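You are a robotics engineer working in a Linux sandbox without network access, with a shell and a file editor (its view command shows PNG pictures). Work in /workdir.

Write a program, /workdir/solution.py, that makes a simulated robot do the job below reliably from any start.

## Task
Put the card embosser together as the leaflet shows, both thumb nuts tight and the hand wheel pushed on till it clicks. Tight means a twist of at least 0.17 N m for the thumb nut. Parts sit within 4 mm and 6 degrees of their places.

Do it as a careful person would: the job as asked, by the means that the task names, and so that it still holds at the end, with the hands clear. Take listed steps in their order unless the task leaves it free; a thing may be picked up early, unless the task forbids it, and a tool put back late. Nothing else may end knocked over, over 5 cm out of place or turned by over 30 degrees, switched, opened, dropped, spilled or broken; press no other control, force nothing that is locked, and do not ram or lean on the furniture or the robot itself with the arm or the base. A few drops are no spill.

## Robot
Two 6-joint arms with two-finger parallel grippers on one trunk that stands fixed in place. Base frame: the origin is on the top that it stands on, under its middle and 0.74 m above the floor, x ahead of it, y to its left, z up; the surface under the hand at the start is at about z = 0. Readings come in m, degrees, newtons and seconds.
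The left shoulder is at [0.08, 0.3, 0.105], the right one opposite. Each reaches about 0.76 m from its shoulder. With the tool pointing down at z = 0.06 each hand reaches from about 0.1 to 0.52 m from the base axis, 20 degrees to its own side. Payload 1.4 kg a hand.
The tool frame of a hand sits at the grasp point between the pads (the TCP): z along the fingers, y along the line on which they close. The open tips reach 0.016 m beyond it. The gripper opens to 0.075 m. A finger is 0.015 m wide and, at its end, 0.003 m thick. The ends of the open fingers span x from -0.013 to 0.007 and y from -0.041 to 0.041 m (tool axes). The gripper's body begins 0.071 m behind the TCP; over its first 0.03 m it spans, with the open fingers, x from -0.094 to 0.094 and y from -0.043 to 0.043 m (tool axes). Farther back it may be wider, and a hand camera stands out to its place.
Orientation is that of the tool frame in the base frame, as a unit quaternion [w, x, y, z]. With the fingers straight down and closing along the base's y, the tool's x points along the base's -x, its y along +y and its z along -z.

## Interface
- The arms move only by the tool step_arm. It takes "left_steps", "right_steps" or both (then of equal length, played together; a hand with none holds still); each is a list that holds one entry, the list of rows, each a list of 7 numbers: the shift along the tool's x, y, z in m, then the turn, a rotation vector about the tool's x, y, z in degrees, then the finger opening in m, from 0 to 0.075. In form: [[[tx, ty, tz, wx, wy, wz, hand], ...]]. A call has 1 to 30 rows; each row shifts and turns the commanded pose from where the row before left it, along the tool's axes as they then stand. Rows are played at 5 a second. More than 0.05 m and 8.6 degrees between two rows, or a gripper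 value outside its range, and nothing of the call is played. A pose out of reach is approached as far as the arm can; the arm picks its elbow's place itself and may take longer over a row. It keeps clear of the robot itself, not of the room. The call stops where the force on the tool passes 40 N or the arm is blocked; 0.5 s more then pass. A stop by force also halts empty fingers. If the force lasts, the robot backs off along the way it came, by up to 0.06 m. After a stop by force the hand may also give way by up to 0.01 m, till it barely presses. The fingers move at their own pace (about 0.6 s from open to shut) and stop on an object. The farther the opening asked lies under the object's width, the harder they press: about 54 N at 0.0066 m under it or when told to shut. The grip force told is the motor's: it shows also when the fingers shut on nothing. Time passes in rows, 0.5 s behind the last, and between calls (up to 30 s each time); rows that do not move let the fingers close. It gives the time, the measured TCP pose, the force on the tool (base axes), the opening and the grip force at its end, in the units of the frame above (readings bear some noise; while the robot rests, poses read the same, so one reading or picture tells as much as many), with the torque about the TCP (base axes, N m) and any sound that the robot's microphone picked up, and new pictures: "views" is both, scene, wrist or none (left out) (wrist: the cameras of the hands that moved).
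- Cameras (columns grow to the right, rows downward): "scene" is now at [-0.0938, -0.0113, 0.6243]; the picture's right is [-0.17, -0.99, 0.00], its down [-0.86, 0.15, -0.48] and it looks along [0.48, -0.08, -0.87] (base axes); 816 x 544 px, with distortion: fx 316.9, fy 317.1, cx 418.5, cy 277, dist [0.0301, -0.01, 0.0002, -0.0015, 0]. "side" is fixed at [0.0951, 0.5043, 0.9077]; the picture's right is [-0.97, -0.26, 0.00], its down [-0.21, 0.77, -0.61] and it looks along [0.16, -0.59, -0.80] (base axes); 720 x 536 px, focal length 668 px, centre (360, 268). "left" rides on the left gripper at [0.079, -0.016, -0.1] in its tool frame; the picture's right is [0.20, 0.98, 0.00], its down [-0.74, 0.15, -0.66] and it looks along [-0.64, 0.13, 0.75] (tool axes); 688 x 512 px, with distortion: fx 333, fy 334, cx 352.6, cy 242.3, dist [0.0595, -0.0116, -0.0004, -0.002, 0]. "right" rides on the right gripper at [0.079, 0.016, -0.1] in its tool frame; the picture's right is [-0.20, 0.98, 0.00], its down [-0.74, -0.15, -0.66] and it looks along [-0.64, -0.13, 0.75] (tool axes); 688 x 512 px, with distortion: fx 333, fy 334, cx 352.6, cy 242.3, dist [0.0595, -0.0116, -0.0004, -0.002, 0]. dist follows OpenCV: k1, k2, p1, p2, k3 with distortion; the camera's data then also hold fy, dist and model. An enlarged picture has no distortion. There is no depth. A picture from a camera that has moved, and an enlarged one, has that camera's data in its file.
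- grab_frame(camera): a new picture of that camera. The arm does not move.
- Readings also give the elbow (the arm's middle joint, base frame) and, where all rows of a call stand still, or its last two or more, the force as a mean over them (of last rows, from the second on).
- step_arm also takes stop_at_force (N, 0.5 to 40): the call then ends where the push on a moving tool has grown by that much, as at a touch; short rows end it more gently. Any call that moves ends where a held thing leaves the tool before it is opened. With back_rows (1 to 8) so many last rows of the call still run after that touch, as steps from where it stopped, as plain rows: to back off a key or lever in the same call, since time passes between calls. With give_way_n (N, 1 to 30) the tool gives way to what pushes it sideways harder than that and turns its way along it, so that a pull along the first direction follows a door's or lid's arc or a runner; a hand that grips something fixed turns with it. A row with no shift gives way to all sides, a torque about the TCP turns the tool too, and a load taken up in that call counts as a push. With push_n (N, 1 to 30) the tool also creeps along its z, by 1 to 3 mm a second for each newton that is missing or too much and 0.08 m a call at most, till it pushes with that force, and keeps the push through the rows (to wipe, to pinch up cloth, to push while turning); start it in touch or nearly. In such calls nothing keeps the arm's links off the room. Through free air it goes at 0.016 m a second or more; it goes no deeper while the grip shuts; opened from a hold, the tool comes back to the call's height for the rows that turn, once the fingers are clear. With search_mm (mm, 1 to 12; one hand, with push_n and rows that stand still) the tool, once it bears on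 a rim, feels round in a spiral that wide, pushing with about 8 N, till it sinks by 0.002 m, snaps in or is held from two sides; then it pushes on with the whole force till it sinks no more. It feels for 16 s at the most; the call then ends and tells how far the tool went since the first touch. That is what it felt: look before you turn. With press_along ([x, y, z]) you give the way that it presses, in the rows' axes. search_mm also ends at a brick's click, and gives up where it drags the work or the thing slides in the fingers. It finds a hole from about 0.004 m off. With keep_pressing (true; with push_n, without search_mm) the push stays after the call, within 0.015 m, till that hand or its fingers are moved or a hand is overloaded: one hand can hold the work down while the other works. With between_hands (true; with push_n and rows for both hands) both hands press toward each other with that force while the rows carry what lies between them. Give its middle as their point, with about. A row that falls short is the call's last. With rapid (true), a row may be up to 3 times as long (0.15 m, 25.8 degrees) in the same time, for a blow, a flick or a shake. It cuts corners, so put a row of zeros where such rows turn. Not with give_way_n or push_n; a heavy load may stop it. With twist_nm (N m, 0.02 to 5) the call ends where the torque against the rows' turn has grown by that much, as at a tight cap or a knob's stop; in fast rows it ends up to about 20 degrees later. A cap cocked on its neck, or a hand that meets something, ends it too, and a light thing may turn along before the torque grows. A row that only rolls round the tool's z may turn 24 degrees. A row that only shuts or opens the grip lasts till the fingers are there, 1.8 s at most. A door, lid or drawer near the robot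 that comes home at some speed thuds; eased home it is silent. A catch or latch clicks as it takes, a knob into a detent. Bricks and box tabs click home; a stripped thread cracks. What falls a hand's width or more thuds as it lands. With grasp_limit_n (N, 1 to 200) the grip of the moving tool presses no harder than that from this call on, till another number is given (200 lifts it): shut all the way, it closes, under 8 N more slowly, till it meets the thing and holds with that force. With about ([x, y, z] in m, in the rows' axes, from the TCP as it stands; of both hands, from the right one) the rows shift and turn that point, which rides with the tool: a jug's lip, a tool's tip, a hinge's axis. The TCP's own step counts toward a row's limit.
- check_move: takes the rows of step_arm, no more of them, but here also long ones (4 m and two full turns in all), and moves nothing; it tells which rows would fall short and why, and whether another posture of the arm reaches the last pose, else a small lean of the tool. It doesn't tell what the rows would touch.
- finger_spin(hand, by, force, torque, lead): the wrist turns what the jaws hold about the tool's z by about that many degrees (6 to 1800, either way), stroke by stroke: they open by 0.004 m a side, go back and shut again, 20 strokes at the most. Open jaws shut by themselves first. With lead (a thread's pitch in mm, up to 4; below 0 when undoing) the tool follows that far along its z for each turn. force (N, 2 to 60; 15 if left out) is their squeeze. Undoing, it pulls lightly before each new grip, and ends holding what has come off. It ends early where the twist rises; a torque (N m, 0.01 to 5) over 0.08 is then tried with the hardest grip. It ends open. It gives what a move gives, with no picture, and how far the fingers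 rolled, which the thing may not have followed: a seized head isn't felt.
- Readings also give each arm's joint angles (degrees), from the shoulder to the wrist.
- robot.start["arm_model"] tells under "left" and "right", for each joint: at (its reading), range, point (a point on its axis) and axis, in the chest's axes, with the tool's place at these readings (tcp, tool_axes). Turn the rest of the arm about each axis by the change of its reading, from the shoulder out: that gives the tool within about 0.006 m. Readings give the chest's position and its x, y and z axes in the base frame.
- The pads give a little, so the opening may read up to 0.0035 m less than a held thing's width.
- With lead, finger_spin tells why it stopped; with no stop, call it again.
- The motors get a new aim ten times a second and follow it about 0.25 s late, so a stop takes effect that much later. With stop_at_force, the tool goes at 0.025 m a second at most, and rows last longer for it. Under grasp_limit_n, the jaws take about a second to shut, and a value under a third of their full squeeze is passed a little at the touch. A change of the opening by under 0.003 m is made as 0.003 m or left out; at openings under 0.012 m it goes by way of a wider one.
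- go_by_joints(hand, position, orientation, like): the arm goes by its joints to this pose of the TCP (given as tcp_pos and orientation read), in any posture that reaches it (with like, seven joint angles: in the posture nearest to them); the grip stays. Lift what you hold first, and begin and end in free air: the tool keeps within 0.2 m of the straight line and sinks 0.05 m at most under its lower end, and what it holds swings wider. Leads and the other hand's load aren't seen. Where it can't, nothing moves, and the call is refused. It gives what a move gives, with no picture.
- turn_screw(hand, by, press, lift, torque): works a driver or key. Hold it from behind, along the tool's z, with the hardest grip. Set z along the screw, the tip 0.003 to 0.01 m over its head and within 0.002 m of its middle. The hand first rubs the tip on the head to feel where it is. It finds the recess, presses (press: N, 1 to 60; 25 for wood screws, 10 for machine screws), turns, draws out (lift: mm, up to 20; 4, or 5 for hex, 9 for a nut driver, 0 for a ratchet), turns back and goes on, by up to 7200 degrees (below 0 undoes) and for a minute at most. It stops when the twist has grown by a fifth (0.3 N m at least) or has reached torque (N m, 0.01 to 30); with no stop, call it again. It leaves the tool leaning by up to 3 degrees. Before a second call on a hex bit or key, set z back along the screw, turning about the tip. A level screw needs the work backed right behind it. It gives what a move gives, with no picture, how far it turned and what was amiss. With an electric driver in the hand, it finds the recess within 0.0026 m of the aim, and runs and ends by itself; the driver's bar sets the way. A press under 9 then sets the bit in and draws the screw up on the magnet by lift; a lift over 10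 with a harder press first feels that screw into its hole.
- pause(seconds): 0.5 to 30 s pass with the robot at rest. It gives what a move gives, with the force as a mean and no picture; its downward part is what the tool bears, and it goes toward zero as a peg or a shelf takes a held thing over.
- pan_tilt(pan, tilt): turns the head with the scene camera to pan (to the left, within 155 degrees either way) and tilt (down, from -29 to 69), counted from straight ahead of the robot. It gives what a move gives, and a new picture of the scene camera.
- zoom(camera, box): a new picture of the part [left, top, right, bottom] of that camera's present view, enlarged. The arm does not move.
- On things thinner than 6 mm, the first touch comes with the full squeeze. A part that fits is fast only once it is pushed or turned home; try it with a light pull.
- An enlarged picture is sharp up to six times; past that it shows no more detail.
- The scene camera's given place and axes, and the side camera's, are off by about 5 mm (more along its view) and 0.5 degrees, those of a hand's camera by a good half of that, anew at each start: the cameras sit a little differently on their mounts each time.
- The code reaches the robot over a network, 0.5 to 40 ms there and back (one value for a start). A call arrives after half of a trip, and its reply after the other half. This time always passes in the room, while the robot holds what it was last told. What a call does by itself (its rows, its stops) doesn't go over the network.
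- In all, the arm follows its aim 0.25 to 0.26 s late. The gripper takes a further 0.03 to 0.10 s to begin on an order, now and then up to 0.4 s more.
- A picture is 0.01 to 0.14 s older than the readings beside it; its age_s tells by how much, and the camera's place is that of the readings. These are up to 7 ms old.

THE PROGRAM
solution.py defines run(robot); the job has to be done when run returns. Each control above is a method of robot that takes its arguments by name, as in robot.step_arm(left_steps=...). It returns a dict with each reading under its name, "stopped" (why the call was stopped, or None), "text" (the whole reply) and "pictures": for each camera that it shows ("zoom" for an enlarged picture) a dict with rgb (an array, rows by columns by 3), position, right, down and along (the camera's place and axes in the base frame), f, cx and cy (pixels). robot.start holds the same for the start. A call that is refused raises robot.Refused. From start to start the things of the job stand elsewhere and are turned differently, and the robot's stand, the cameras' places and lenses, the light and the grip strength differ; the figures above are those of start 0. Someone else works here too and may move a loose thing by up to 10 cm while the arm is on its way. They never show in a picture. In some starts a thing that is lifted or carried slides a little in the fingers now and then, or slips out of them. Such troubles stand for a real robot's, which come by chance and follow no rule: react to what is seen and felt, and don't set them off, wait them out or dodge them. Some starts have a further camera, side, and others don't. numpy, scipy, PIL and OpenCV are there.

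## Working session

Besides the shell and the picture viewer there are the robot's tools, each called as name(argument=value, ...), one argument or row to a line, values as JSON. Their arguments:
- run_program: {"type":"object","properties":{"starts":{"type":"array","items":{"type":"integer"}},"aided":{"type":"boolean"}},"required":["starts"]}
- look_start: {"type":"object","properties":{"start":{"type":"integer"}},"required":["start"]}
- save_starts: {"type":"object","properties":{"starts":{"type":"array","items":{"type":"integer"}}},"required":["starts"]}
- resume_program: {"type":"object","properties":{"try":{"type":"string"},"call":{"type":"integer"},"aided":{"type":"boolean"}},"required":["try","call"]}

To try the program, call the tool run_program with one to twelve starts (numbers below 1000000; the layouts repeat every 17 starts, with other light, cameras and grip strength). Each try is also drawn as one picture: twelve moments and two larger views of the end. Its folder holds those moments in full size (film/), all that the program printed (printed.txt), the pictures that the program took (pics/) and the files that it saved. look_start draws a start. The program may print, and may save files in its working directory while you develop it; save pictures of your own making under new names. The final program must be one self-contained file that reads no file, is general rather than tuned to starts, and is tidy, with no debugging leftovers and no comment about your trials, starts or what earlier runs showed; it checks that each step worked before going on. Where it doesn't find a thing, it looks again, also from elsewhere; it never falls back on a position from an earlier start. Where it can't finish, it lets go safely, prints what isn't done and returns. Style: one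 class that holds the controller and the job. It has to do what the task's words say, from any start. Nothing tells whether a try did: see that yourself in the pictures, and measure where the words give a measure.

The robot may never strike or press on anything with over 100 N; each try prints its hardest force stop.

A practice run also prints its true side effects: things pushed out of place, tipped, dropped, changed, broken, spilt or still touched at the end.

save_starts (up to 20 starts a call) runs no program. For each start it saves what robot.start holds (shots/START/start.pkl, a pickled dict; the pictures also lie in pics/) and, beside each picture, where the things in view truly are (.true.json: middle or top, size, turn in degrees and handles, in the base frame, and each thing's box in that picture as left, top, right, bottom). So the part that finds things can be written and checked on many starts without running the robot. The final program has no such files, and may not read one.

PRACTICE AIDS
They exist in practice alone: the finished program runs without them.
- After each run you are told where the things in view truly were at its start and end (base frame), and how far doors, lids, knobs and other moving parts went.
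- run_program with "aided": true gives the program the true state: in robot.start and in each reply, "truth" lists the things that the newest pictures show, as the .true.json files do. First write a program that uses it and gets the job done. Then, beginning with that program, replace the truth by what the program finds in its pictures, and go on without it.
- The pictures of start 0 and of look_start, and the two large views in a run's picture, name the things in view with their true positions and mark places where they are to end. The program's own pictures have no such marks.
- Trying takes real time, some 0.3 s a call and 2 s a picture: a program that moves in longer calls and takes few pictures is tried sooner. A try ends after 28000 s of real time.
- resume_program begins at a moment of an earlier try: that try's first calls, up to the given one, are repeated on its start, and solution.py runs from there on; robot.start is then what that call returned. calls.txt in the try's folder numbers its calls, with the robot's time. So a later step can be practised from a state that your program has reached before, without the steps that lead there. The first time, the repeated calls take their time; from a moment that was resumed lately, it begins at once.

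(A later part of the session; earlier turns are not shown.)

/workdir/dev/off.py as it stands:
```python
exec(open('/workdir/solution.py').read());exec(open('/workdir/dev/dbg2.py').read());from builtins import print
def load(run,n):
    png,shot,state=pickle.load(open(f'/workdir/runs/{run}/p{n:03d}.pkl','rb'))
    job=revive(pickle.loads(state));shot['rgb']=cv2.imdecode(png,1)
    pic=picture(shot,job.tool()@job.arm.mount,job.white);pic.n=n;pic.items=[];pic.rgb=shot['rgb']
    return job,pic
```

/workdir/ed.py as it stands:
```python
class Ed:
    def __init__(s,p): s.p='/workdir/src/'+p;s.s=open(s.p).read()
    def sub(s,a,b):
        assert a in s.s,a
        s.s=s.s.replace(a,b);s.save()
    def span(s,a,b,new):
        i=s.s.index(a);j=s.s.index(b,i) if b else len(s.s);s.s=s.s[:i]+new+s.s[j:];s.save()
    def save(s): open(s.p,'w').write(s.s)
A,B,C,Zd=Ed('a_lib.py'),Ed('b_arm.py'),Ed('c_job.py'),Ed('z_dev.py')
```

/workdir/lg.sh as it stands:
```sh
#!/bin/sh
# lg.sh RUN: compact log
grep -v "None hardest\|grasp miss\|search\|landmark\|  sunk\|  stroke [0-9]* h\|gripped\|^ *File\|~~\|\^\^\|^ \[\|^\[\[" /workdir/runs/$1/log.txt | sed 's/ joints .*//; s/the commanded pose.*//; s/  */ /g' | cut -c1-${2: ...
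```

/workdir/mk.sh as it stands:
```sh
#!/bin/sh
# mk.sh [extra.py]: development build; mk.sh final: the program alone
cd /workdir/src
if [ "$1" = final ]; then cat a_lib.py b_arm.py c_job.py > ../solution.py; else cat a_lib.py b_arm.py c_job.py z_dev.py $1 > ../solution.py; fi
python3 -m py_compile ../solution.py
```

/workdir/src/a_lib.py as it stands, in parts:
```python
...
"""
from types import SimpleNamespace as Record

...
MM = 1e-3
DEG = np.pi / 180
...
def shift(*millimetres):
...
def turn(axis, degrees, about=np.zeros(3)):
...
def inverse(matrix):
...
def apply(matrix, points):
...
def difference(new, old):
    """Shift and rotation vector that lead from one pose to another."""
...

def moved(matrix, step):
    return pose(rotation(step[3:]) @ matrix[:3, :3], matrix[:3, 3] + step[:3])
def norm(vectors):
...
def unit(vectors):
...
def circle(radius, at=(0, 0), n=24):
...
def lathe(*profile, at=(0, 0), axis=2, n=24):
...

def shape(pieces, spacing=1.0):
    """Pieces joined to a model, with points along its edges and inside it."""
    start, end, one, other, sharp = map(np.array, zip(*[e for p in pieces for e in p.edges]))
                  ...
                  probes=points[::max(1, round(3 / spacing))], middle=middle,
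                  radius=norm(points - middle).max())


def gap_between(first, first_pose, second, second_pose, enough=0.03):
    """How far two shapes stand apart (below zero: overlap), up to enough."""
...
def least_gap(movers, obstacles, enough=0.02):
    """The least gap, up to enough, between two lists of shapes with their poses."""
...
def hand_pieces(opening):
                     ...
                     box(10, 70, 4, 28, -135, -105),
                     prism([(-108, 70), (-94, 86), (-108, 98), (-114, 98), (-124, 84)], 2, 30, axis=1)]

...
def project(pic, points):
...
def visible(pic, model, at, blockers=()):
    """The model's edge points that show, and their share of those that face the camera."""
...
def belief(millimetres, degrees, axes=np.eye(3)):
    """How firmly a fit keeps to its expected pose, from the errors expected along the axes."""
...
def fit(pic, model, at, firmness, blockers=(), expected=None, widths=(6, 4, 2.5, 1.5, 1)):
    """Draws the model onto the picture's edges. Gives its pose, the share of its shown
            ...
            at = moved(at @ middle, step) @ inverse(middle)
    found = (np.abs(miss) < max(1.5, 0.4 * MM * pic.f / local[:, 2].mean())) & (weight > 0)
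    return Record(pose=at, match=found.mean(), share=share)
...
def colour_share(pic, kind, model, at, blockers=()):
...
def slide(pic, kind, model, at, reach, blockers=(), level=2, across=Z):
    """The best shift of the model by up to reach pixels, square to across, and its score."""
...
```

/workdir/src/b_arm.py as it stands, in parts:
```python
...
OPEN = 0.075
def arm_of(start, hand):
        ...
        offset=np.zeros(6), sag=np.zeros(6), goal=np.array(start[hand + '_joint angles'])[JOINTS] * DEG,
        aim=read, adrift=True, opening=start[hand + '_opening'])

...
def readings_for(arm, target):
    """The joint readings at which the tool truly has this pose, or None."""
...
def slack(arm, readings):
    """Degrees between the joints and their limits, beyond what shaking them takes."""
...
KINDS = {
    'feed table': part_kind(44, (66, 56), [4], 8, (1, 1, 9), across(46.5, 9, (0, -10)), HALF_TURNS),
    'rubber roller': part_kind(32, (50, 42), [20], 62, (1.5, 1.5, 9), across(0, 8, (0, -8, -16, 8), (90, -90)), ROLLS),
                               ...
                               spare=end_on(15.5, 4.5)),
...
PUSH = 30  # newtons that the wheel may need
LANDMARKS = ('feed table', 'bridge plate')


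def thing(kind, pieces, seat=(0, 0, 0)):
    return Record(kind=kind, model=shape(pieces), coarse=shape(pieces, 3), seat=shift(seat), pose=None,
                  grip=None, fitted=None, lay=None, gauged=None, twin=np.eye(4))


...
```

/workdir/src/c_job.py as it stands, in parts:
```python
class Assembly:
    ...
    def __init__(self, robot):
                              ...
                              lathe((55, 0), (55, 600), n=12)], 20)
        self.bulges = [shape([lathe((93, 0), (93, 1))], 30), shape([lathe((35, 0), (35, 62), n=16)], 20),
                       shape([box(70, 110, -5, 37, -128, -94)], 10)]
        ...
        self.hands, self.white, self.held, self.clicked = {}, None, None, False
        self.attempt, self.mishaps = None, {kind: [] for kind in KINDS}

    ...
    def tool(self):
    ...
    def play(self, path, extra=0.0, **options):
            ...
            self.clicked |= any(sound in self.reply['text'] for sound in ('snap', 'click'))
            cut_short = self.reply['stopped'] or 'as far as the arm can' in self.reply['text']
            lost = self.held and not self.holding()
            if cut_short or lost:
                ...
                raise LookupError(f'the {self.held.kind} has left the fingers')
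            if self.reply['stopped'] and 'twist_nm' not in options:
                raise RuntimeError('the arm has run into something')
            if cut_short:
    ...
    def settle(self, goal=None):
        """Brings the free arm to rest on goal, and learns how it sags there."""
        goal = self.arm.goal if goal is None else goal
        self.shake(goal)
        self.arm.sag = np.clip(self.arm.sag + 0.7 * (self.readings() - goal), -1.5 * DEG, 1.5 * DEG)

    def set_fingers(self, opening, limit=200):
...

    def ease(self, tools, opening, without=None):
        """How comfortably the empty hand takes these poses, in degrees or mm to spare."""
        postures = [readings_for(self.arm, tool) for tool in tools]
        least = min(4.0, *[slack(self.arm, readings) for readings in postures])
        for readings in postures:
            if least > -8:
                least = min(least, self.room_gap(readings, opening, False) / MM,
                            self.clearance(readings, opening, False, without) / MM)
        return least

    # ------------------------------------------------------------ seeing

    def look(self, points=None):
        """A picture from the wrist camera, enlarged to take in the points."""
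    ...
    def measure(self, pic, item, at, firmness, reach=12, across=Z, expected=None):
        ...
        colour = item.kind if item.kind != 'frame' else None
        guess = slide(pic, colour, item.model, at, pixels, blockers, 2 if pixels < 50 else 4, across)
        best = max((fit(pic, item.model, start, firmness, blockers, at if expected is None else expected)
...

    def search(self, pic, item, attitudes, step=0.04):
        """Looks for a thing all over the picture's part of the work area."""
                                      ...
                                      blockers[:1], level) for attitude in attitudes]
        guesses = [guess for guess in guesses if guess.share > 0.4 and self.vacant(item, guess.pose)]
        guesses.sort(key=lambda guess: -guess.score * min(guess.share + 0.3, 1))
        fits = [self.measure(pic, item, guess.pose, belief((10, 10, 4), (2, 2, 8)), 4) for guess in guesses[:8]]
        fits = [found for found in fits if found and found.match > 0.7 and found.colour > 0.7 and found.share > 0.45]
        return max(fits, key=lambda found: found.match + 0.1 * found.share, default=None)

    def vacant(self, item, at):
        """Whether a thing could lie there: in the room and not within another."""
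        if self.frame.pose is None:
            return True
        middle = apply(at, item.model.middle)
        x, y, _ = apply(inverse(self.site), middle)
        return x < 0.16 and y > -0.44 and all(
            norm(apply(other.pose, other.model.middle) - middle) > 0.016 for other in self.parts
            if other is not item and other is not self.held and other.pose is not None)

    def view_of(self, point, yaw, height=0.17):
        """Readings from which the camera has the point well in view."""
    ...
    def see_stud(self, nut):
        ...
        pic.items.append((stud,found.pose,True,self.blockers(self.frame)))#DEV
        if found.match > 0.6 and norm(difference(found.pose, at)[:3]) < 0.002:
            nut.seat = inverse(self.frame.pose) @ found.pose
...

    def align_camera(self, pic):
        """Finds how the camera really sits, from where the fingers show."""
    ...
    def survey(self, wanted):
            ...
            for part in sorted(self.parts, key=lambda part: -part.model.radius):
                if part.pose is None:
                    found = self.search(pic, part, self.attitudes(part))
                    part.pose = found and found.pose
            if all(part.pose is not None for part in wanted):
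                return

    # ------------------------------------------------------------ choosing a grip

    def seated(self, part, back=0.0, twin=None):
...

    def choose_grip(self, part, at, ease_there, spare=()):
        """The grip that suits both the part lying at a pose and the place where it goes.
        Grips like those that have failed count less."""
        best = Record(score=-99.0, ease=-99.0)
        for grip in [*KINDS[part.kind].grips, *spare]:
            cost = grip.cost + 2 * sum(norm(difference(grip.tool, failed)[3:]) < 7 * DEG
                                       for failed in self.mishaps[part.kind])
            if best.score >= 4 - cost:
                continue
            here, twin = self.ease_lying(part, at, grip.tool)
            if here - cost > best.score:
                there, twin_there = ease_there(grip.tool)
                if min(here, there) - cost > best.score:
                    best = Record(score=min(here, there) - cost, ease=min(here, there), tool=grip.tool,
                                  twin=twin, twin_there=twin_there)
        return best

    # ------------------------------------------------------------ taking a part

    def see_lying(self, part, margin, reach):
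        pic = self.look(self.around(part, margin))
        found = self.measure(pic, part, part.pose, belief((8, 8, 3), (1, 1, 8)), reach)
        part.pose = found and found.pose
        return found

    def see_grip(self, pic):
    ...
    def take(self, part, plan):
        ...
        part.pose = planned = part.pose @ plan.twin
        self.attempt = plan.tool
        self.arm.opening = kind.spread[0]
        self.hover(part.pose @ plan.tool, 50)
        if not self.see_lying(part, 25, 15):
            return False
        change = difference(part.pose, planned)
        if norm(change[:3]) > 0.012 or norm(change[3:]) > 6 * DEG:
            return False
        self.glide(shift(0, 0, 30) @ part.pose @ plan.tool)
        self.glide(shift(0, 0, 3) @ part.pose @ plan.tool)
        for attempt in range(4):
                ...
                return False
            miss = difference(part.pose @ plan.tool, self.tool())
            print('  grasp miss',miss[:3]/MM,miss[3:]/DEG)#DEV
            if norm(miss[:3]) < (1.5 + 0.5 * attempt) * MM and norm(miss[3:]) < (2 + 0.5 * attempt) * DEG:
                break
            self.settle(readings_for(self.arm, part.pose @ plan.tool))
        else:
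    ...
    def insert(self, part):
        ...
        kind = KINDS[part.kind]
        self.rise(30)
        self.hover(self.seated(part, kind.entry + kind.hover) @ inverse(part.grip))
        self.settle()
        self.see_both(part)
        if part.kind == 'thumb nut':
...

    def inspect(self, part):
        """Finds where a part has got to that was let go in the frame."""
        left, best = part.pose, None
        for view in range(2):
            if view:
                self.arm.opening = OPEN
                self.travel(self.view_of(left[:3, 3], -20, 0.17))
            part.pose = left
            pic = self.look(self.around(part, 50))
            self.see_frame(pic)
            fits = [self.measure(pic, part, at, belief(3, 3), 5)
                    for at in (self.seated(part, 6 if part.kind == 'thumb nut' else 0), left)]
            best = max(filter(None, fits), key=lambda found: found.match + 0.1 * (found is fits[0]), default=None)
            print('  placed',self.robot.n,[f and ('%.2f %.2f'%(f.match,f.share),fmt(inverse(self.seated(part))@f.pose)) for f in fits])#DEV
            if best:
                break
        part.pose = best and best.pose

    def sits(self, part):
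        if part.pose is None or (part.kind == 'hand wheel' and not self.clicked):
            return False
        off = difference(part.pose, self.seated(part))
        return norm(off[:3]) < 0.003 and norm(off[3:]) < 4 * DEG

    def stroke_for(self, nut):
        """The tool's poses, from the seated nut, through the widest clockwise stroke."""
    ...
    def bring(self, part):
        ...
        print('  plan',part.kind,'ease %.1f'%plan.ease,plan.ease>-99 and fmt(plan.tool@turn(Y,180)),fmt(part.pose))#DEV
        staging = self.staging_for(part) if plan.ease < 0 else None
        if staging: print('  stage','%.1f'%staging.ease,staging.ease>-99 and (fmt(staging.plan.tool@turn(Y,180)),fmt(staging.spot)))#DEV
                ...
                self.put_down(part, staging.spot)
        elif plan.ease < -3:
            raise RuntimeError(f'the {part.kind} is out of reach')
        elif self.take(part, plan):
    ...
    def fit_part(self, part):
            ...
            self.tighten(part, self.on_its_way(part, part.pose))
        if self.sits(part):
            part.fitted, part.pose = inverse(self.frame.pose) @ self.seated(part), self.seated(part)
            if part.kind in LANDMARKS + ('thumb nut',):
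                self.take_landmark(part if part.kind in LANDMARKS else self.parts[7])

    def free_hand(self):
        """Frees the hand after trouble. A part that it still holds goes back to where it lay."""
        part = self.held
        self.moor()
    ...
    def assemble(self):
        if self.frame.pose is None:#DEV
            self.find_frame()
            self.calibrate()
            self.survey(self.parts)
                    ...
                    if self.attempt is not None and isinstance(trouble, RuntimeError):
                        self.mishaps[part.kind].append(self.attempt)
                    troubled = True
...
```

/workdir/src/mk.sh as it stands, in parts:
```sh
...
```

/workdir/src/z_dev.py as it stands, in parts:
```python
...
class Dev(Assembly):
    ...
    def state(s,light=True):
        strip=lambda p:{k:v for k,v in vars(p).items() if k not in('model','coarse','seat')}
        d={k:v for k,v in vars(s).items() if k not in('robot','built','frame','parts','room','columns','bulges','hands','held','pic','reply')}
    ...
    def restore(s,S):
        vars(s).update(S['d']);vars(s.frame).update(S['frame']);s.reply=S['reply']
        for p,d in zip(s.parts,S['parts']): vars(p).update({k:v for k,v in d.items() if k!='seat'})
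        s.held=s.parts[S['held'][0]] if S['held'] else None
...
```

```bash
cd /workdir && python3 - <<'E'
from ed import *
A.sub("def shape(pieces, spacing=1.0):\n    \"\"\"Pieces joined to a model, with points along its edges and inside it.\"\"\"",
 "def shape(pieces, spacing=1.0, rough=0.4):\n    \"\"\"Pieces joined to a model, with points along its edges and inside it. The real edges may\n    lie rough mm off them.\"\"\"")
A.sub("radius=norm(points - middle).max())\n\n\ndef gap","radius=norm(points - middle).max(), rough=rough * MM)\n\n\ndef gap")
A.sub("max(1.5, 0.4 * MM * pic.f / local[:, 2].mean())","max(1.5, model.rough * pic.f / local[:, 2].mean())")
E
./mk.sh; cd dev; cat > t60.py <<'E'
exec(open('/workdir/dev/off.py').read())
for run,n,k in (('043_start22',599,10),('043_start23',332,8),('043_start23',416,8),('043_start42',393,8),('043_start49',314,8),('043_start23',609,10)):
    j,pic=load(run,n);p=j.parts[k];bl=j.blockers(p);at=p.pose
    if k==8: j.see_frame(pic);at=j.seated(p,(inverse(j.seated(p))@p.pose)[2,3]/MM)
    for rough in (.4,.6,.8):
        p.model.rough=rough*MM
        g=slide(pic,p.kind,p.model,at,(15 if k==10 else 3)*MM*pic.f/norm(at[:3,3]-pic.eye[:3,3]),bl,4 if k==10 else 2)
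        for s in (at,g.pose):
            f=fit(pic,p.model,s,belief((8,8,3),(1,1,8)) if k==10 else belief((0.3, 0.3, 3), 0.5),bl,at)
            print(run,n,rough,'%.2f %.2f'%(f.match,colour_share(pic,p.kind,p.model,f.pose,bl)),fmt(inverse(at)@f.pose))
    if n==599:
        im=pic.rgb[:,:,::-1].copy();k_,_=visible(pic,p.model,f.pose,bl)
        im=cv2.resize(cv2.convertScaleAbs(im,alpha=1.8),None,fx=2,fy=2)
        for u,v in project(pic,apply(f.pose,p.model.points[k_])): cv2.circle(im,(int(u*2+1),int(v*2+1)),1,(0,255,0),-1)
        cv2.imwrite('../v/a.png',im[200:800,200:1100])
E
python3 t60.py
```

```text
043_start22 599 0.4 0.54 0.85 [-0.5  0.2 -1.2] [ 2.4 -0.1  4.9]
043_start22 599 0.4 0.56 0.82 [ 1.7 -0.2  1.8] [2.9 0.1 4.2]
043_start22 599 0.6 0.63 0.85 [-0.5  0.2 -1.2] [ 2.4 -0.1  4.9]
043_start22 599 0.6 0.65 0.82 [ 1.7 -0.2  1.8] [2.9 0.1 4.2]
043_start22 599 0.8 0.73 0.85 [-0.5  0.2 -1.2] [ 2.4 -0.1  4.9]
043_start22 599 0.8 0.73 0.82 [ 1.7 -0.2  1.8] [2.9 0.1 4.2]
043_start23 332 0.4 0.76 1.00 [ 0.2 -0.1  0.1] [-0.1 -0.  -0. ]
043_start23 332 0.4 0.76 1.00 [ 0.2 -0.1  0.1] [-0.1 -0.  -0. ]
043_start23 332 0.6 0.88 1.00 [ 0.2 -0.1  0.1] [-0.1 -0.  -0. ]
043_start23 332 0.6 0.88 1.00 [ 0.2 -0.1  0.1] [-0.1 -0.  -0. ]
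043_start23 332 0.8 0.95 1.00 [ 0.2 -0.1  0.1] [-0.1 -0.  -0. ]
043_start23 332 0.8 0.95 1.00 [ 0.2 -0.1  0.1] [-0.1 -0.  -0. ]
043_start23 416 0.4 0.76 0.97 [0.3 0.  0.2] [-0.2  0.  -0. ]
043_start23 416 0.4 0.76 0.97 [0.3 0.  0.2] [-0.2 -0.  -0. ]
043_start23 416 0.6 0.94 0.97 [0.3 0.  0.2] [-0.2  0.  -0. ]
043_start23 416 0.6 0.93 0.97 [0.3 0.  0.2] [-0.2 -0.  -0. ]
043_start23 416 0.8 0.97 0.97 [0.3 0.  0.2] [-0.2  0.  -0. ]
043_start23 416 0.8 0.96 0.97 [0.3 0.  0.2] [-0.2 -0.  -0. ]
043_start42 393 0.4 0.82 1.00 [0.2 0.1 0.6] [-0.2  0.   0. ]
043_start42 393 0.4 0.82 1.00 [0.2 0.1 0.6] [-0.1  0.   0. ]
043_start42 393 0.6 0.95 1.00 [0.2 0.1 0.6] [-0.2  0.   0. ]
043_start42 393 0.6 0.95 1.00 [0.2 0.1 0.6] [-0.1  0.   0. ]
043_start42 393 0.8 0.97 1.00 [0.2 0.1 0.6] [-0.2  0.   0. ]
043_start42 393 0.8 0.97 1.00 [0.2 0.1 0.6] [-0.1  0.   0. ]
043_start49 314 0.4 0.71 1.00 [ 0.4 -0.2  0.8] [-0.1  0.   0. ]
043_start49 314 0.4 0.71 1.00 [ 0.4 -0.2  0.8] [-0.1  0.   0. ]
043_start49 314 0.6 0.85 1.00 [ 0.4 -0.2  0.8] [-0.1  0.   0. ]
043_start49 314 0.6 0.85 1.00 [ 0.4 -0.2  0.8] [-0.1  0.   0. ]
043_start49 314 0.8 0.94 1.00 [ 0.4 -0.2  0.8] [-0.1  0.   0. ]
043_start49 314 0.8 0.94 1.00 [ 0.4 -0.2  0.8] [-0.1  0.   0. ]
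043_start23 609 0.4 0.28 0.40 [0.1 0.4 0.8] [-0.2  0.   0.9]
043_start23 609 0.4 0.29 0.62 [-6.5 -0.4  0. ] [ 0.  -0.   0.1]
043_start23 609 0.6 0.34 0.40 [0.1 0.4 0.8] [-0.2  0.   0.9]
043_start23 609 0.6 0.36 0.62 [-6.5 -0.4  0. ] [ 0.  -0.   0.1]
043_start23 609 0.8 0.37 0.40 [0.1 0.4 0.8] [-0.2  0.   0.9]
043_start23 609 0.8 0.41 0.62 [-6.5 -0.4  0. ] [ 0.  -0.   0.1]
```

View /workdir/v/a.png

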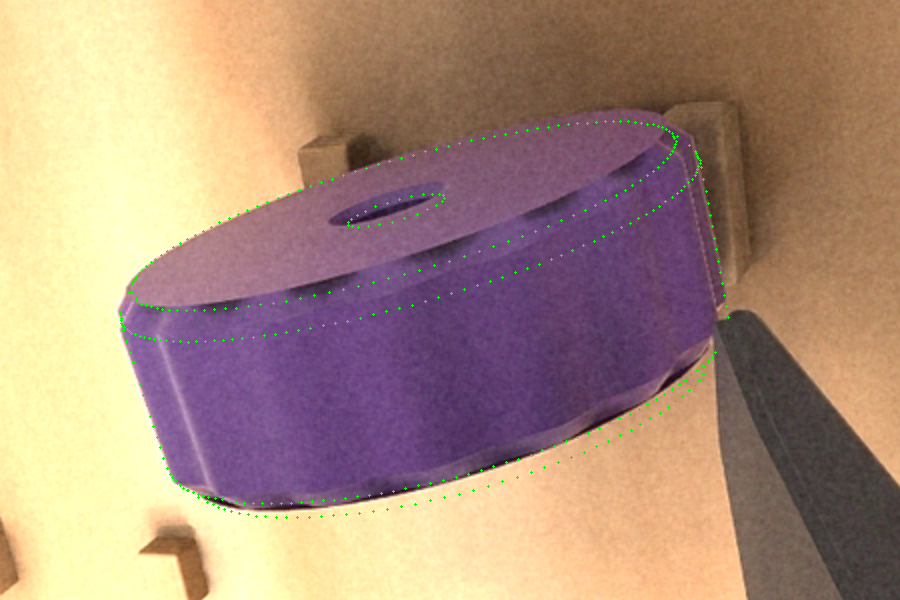

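```bash
cd /workdir && python3 - <<'E'
from ed import *
B.sub("opening=start[hand + '_opening'])","opening=OPEN)")
B.sub("""    return Record(kind=kind, model=shape(pieces), coarse=shape(pieces, 3), seat=shift(seat), pose=None,
                  grip=None, fitted=None, lay=None, gauged=None, twin=np.eye(4))
""","""    \"\"\"A thing and what is known of it. A round one has its axis as spin.\"\"\"
    spin = {'rubber roller': Y, 'fluted roller': Y, 'hand wheel': Y, 'thumb nut': Z}.get(kind, np.zeros(3))
    return Record(kind=kind, model=shape(pieces, rough=0.7 if kind in KNURLED else 0.4), coarse=shape(pieces, 3),
                  seat=shift(seat), spin=spin, pose=None, grip=None, fitted=None, lay=None, gauged=None,
                  twin=np.eye(4), votes=0.0)


def levelled(item, at):
    \"\"\"The pose in which a thing would rest on a level top, if that is near the given one.\"\"\"
    up = unit(at[2, :3] * (1, 0, 1)) if item.spin[1] and abs(at[2, 1]) < 0.7 else at[2, :3].round()
    tilt = np.cross(at[:3, :3] @ up, Z)
    return moved(at, np.r_[0, 0, 0, tilt]) if norm(tilt) < 0.11 else at
""")
B.sub("LANDMARKS = ('feed table', 'bridge plate')\n","LANDMARKS = ('feed table', 'bridge plate')\nKNURLED = ('thumb nut', 'hand wheel')\n")
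A.sub("(-124, 84)], 2, 30, axis=1)]","(-124, 84)], -2, 35, axis=1)]")
C.sub("shape([lathe((35, 0), (35, 62), n=16)], 20)","shape([lathe((38, 0), (38, 62), n=16)], 20)")
C.sub("self.attempt, self.mishaps = None, {kind: [] for kind in KINDS}","self.attempt, self.mishaps = None, []")
C.sub("""            cut_short = self.reply['stopped'] or 'as far as the arm can' in self.reply['text']
""","""            bumped = 'leant on' in self.reply['text'] or (self.reply['stopped'] and 'twist_nm' not in options)
            cut_short = bumped or self.reply['stopped'] or 'as far as the arm can' in self.reply['text']
""")
C.sub("""            if self.reply['stopped'] and 'twist_nm' not in options:
""","""            if bumped:
""")
C.sub("""        goal = self.arm.goal if goal is None else goal
        self.shake(goal)
""","""        goal = self.arm.goal if goal is None else goal
        self.moor()
        self.shake(goal)
""")
C.span("    def ease(self,","    # ------------------------------------------------------------ seeing",'''    def ease(self, tools, opening, without=None):
        """How comfortably the empty hand takes these poses, in degrees or mm to spare.
        Poses like those that have led to trouble count less."""
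        postures = [readings_for(self.arm, tool) for tool in tools]
        least = min(4.0, *[slack(self.arm, readings) for readings in postures])
        for readings in postures:
            if least > -8:
                least = min(least, self.room_gap(readings, opening, False) / MM / 2,
                            self.clearance(readings, opening, False, without) / MM)
        steps = [difference(tools[0], failed) for failed in self.mishaps]
        return min(least, least / (1 + 2 * sum(norm(step[:3]) < 0.015 and norm(step[3:]) < 9 * DEG for step in steps)))

''')
C.span("        guess = slide(pic, colour, item.model","    def search(",'''        guess = slide(pic, colour, item.model, at, pixels, blockers, 2 if pixels < 50 else 4, across).pose
        starts = [at, guess] + [guess @ shift(0, y, 0) for y in (-4, 4) if item.kind.endswith('roller')]
        spin = np.r_[0, 0, 0, at[:3, :3] @ item.spin]
        best = max((fit(pic, item.model, start, firmness + 1e7 * np.outer(spin, spin), blockers,
                        at if expected is None else expected) for start in starts), key=lambda found: found.match)
        best.colour = colour_share(pic, item.kind, item.model, best.pose, blockers)
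        tinted = best.colour > (0.25 if best.match > 0.75 else 0.5)
        return best if best.match > 0.6 and (tinted or not colour or item is self.held) else None

    def check_ends(self, pic, part):
        """Turns the rubber roller's pose round if its long stub has shown more at the other end."""
        if part.kind == 'rubber roller' and part.pose is not None:
            stub = shape([lathe((4, 73), (4, 87), (2, 90), axis=1)], 0.5)
            blockers, turned = self.blockers(part) + [(part.coarse, part.pose)], part.pose @ turn(Z, 180)
            for side, at in ((1, part.pose), (-1, turned)):
                found = fit(pic, stub, at, belief(1, 0.1), blockers, widths=(2.5, 1.5, 1))
                part.votes += side * found.share * (found.match - 0.45)
            print('  votes %.2f'%part.votes)#DEV
            if part.votes < 0:
                part.pose, part.votes = turned, -part.votes

''')
C.span("    def vacant(self","    def view_of(",'''    def vacant(self, item, at):
        """Whether a thing could lie there: in the room and not within another."""
        if self.frame.pose is None:
            return True
        x, y, _ = apply(inverse(self.site) @ at, item.model.middle)
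        return x < 0.16 and y > -0.44 and least_gap([(item.coarse, at)], self.standing(item), 0) > -0.0035

''')
C.sub("""        guesses = [guess for guess in guesses if guess.share > 0.4 and self.vacant(item, guess.pose)]
        guesses.sort(key=lambda guess: -guess.score * min(guess.share + 0.3, 1))
        fits = [self.measure(pic, item, guess.pose, belief((10, 10, 4), (2, 2, 8)), 4) for guess in guesses[:8]]
        fits = [found for found in fits if found and found.match > 0.7 and found.colour > 0.7 and found.share > 0.45]
""","""        guesses.sort(key=lambda guess: -guess.score * min(guess.share + 0.3, 1))
        likely = islice((guess for guess in guesses if guess.share > 0.4 and self.vacant(item, guess.pose)), 8)
        fits = [self.measure(pic, item, guess.pose, belief((10, 10, 4), (2, 2, 8)), 4) for guess in likely]
        fits = [found for found in fits if found and min(found.match, found.colour) > 0.7 and found.share > 0.45
                and self.vacant(item, found.pose)]
""")
A.sub("from types import","from itertools import islice\nfrom types import")
C.sub("""                    part.pose = found and found.pose
            if all(""","""                    part.pose, part.votes = found and levelled(part, found.pose), 0.0
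                    self.check_ends(pic, part)
            if all(""")
C.span("    def choose_grip(","    # ------------------------------------------------------------ taking a part",'''    def choose_grip(self, part, at, ease_there, spare=()):
        """The grip that suits both the part lying at a pose and the place where it goes."""
        best = Record(score=-99.0, ease=-99.0)
        for grip in [*KINDS[part.kind].grips, *spare]:
            if best.score >= 4 - grip.cost:
                break
            here, twin = self.ease_lying(part, at, grip.tool)
            if here - grip.cost > best.score:
                there, twin_there = ease_there(grip.tool)
                if min(here, there) - grip.cost > best.score:
                    best = Record(score=min(here, there) - grip.cost, ease=min(here, there), tool=grip.tool,
                                  twin=twin, twin_there=twin_there)
        return best

''')
C.sub("""        found = self.measure(pic, part, part.pose, belief((8, 8, 3), (1, 1, 8)), reach)
        part.pose = found and found.pose
        return found
""","""        found = self.measure(pic, part, levelled(part, part.pose), belief((8, 8, 3), (1, 1, 8)), reach)
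        part.pose = found and found.pose
        self.check_ends(pic, part)
        return found
""")
C.sub("""        self.attempt = plan.tool
        self.arm.opening = kind.spread[0]
        self.hover(part.pose @ plan.tool, 50)
        if not self.see_lying(part, 25, 15):
            return False
        change = difference(part.pose, planned)
        if norm(change[:3]) > 0.012 or norm(change[3:]) > 6 * DEG:
            return False
""","""        self.attempt = part.pose @ plan.tool
        self.arm.opening = kind.spread[0]
        self.hover(self.attempt, 50)
        if not self.see_lying(part, 25, 15):
            return False
        change = difference(part.pose, planned)
        if (norm(change[:3]) > 0.012 or norm(change[3:]) > 6 * DEG
                or self.ease([part.pose @ plan.tool], kind.spread[0], part) < min(plan.ease, 2) - 1.5):
            return False
""")
C.sub("""            miss = difference(part.pose @ plan.tool, self.tool())
""","""            miss = difference(part.pose @ plan.tool, self.tool())
            if norm(miss[3:]) > 20 * DEG:
                raise RuntimeError(f'the {part.kind} lies otherwise than it seemed')
""")
C.sub("""        self.rise(30)
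        self.hover(self.seated(part, kind.entry + kind.hover) @ inverse(part.grip))
""","""        self.rise(30)
        self.attempt = self.seated(part, kind.entry + 12) @ inverse(part.grip)
        self.hover(self.seated(part, kind.entry + kind.hover) @ inverse(part.grip))
""")
C.sub("self.mishaps[part.kind].append(self.attempt)","self.mishaps.append(self.attempt)")
C.span("    def inspect(self","    def stroke_for(",'''    def inspect(self, part):
        """Finds where a part has got to that was let go in the frame, from up to three sides."""
        left, best, back = part.pose, None, 6 if part.kind == 'thumb nut' else 0
        for yaw in (None, -20, 60):
            part.pose = left
            if yaw is not None:
                self.arm.opening = OPEN
                self.travel(self.view_of(left[:3, 3], yaw))
            pic = self.look(self.around(part, 50))
            self.see_frame(pic)
            for at in (self.seated(part, back), left):
                found = self.measure(pic, part, at, belief(3, 3), 5)
                print('  placed',self.robot.n,found and ('%.2f %.2f'%(found.match,found.share),fmt(inverse(self.seated(part))@found.pose)))#DEV
                if found and near(found.pose, self.seated(part, back), 3, 4):
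                    part.pose = found.pose
                    return self.check_ends(pic, part)
                best = max(filter(None, (best, found)), key=lambda option: option.match, default=None)
        part.pose = best and best.pose

    def sits(self, part):
        return (part.pose is not None and near(part.pose, self.seated(part), 3, 4)
                and (self.clicked or part.kind != 'hand wheel'))

''')
A.sub("def moved(matrix","""def near(one, other, millimetres, degrees):
    step = difference(one, other)
    return norm(step[:3]) < millimetres * MM and norm(step[3:]) < degrees * DEG


def moved(matrix""")
C.sub("""        steps = [difference(tools[0], failed) for failed in self.mishaps]
        return min(least, least / (1 + 2 * sum(norm(step[:3]) < 0.015 and norm(step[3:]) < 9 * DEG for step in steps)))
""","""        return min(least, least / (1 + 2 * sum(near(tools[0], failed, 15, 9) for failed in self.mishaps)))
""")
C.sub("""        change = difference(part.pose, planned)
        if (norm(change[:3]) > 0.012 or norm(change[3:]) > 6 * DEG
                or self.ease([part.pose @ plan.tool], kind.spread[0], part) < min(plan.ease, 2) - 1.5):
            return False
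""","""        ease = self.ease([part.pose @ plan.tool], kind.spread[0], part)
        if not near(part.pose, planned, 12, 6) or ease < min(plan.ease, 2) - 1.5:
            return False
""")
C.span("            miss = difference(part.pose @ plan.tool, self.tool())\n","            self.settle(readings_for(self.arm, part.pose @ plan.tool))","""            print('  grasp miss',fmt(inverse(part.pose @ plan.tool)@self.tool()))#DEV
            if not near(part.pose, planned, 20, 15):
                raise RuntimeError(f'the {part.kind} lies otherwise than it seemed')
            if near(part.pose @ plan.tool, self.tool(), 1.5 + 0.5 * attempt, 2 + 0.5 * attempt):
                break
""")
C.sub("""        if found.match > 0.6 and norm(difference(found.pose, at)[:3]) < 0.002:""","""        if found.match > 0.6 and near(found.pose, at, 2, 1):""")
C.sub("""        elif plan.ease < -3:
""","""        elif plan.ease < -1.5:
            part.pose = None
""")
C.sub("""        if part.pose is None:
            self.survey([part])
""","""        if part.pose is None:
            self.survey([part])
        if part.pose is None and part.lay is not None:
            part.pose = self.seated(part)
            self.inspect(part)
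            if self.sits(part):
                return self.note_fitted(part)
""")
C.sub("""        if self.sits(part):
            part.fitted, part.pose = inverse(self.frame.pose) @ self.seated(part), self.seated(part)
            if part.kind in LANDMARKS + ('thumb nut',):
                self.take_landmark(part if part.kind in LANDMARKS else self.parts[7])
""","""        if self.sits(part):
            self.note_fitted(part)

    def note_fitted(self, part):
        part.fitted, part.pose = inverse(self.frame.pose) @ self.seated(part), self.seated(part)
        if part.kind in LANDMARKS + ('thumb nut',):
            self.take_landmark(part if part.kind in LANDMARKS else self.parts[7])
""")
C.sub("""            self.find_frame()
""","""            self.park_left_arm()
            self.find_frame()
""")
C.sub("""    def align_camera(self""","""    def park_left_arm(self):
        \"\"\"Takes the idle hand up and aside, out of the right arm's way.\"\"\"
        w, x, y, z = self.reply['left_orientation']
        step = Rotation.from_quat([x, y, z, w]).inv().apply([-0.012, 0.02, 0.008])
        self.reply = self.robot.step_arm(left_steps=[[[*step.tolist(), 0, 0, 0, OPEN]] * 5])

    def align_camera(self""")
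Zd.sub("if k not in('model','coarse','seat')","if k not in('model','coarse')")
Zd.sub("vars(p).update({k:v for k,v in d.items() if k!='seat'})","vars(p).update(d)")
Zd.sub("        vars(s).update(S['d']);","        vars(s).update(S['d']);s.mishaps=s.mishaps if isinstance(s.mishaps,list) else [];")
E
./mk.sh; cd dev; python3 t22.py 2 5 13 14 11 0 10 16
```

```text
2 S fee 4.0 rub 3.7 bea 0.9 bea -0.5>1.9 flu 4.0 pre -8.0>2.3 pre -0.5>1.8 bri 4.0 thu 3.3 (-0,-10) thu -1.4>1.5 (-0,-15) han -1.3>2.3 (90,-13) 25s
5 S fee 4.0 rub 3.6 bea 0.5 bea -4.2>1.9 flu 4.0 pre -9.9>2.6 pre -0.5>1.8 bri 4.0 thu 3.4 (-0,5) thu 3.1 (-0,30) han -0.1>2.3 (90,-13) 18s
13 S fee 4.0 rub 3.6 bea 3.6 bea -3.1>1.9 flu 4.0 pre 2.6 pre -2.7>1.8 bri 4.0 thu 3.6 (-0,10) thu 2.8 (-0,15) han 2.3 (90,-10) 7s
14 S fee 4.0 rub 3.6 bea 3.9 bea -0.5>1.9 flu 4.0 pre -7.0>2.6 pre -0.5>1.8 bri 4.0 thu 3.3 (-0,-10) thu 1.5 (-0,-25) han -5.3>2.3 (90,-13) 20s
11 U fee 4.0 rub 3.9 bea 3.6 bea -1.0>3.1 flu 4.0 pre -5.7>2.6 pre -11.6>2.2 bri 4.0 thu 4.0 (-0,10) thu 3.6 (-0,20) han 3.3 (90,-10) 4s
0 U fee 4.0 rub 3.9 bea 3.6 bea 3.1 flu 4.0 pre 1.4 pre -6.9>2.2 bri 4.0 thu 4.0 (-0,10) thu 3.8 (-0,20) han 3.3 (90,-10) 4s
10 U fee 4.0 rub 3.9 bea 3.6 bea 3.1 flu 4.0 pre 2.6 pre -1.9>2.2 bri 4.0 thu 4.0 (-0,10) thu 2.7 (-0,25) han 3.3 (90,-10) 6s
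16 U fee 4.0 rub 3.9 bea 3.6 bea 3.1 flu 4.0 pre 2.6 pre -3.1>2.2 bri 4.0 thu 2.2 (-0,5) thu 2.9 (-0,25) han 2.8 (90,-16) 10s
```

```bash
cd /workdir && python3 - <<'E'
from ed import *
C.sub("if plan.ease < 0 else None","if plan.ease < 1 else None")
E
./mk.sh; cat > sm.sh <<'E'
#!/bin/sh
# sm.sh RUNPREFIX: notable events per start
for d in /workdir/runs/$1_start*; do r=$(basename $d); echo "--- $r $(tail -1 $d/log.txt)"; /workdir/lg.sh $r 130 | grep -i "trying\|NONE\|^ !\|shaken 1.7\|Error" | grep -v "torque grew\|heard: snap" | uniq -c | sed 's/^ *1 //; s/^ *//' | head -${2:-14} | tr '\n' ';' | cut -c1-900; echo; done
E
chmod +x sm.sh
```

```text
(no output)
```

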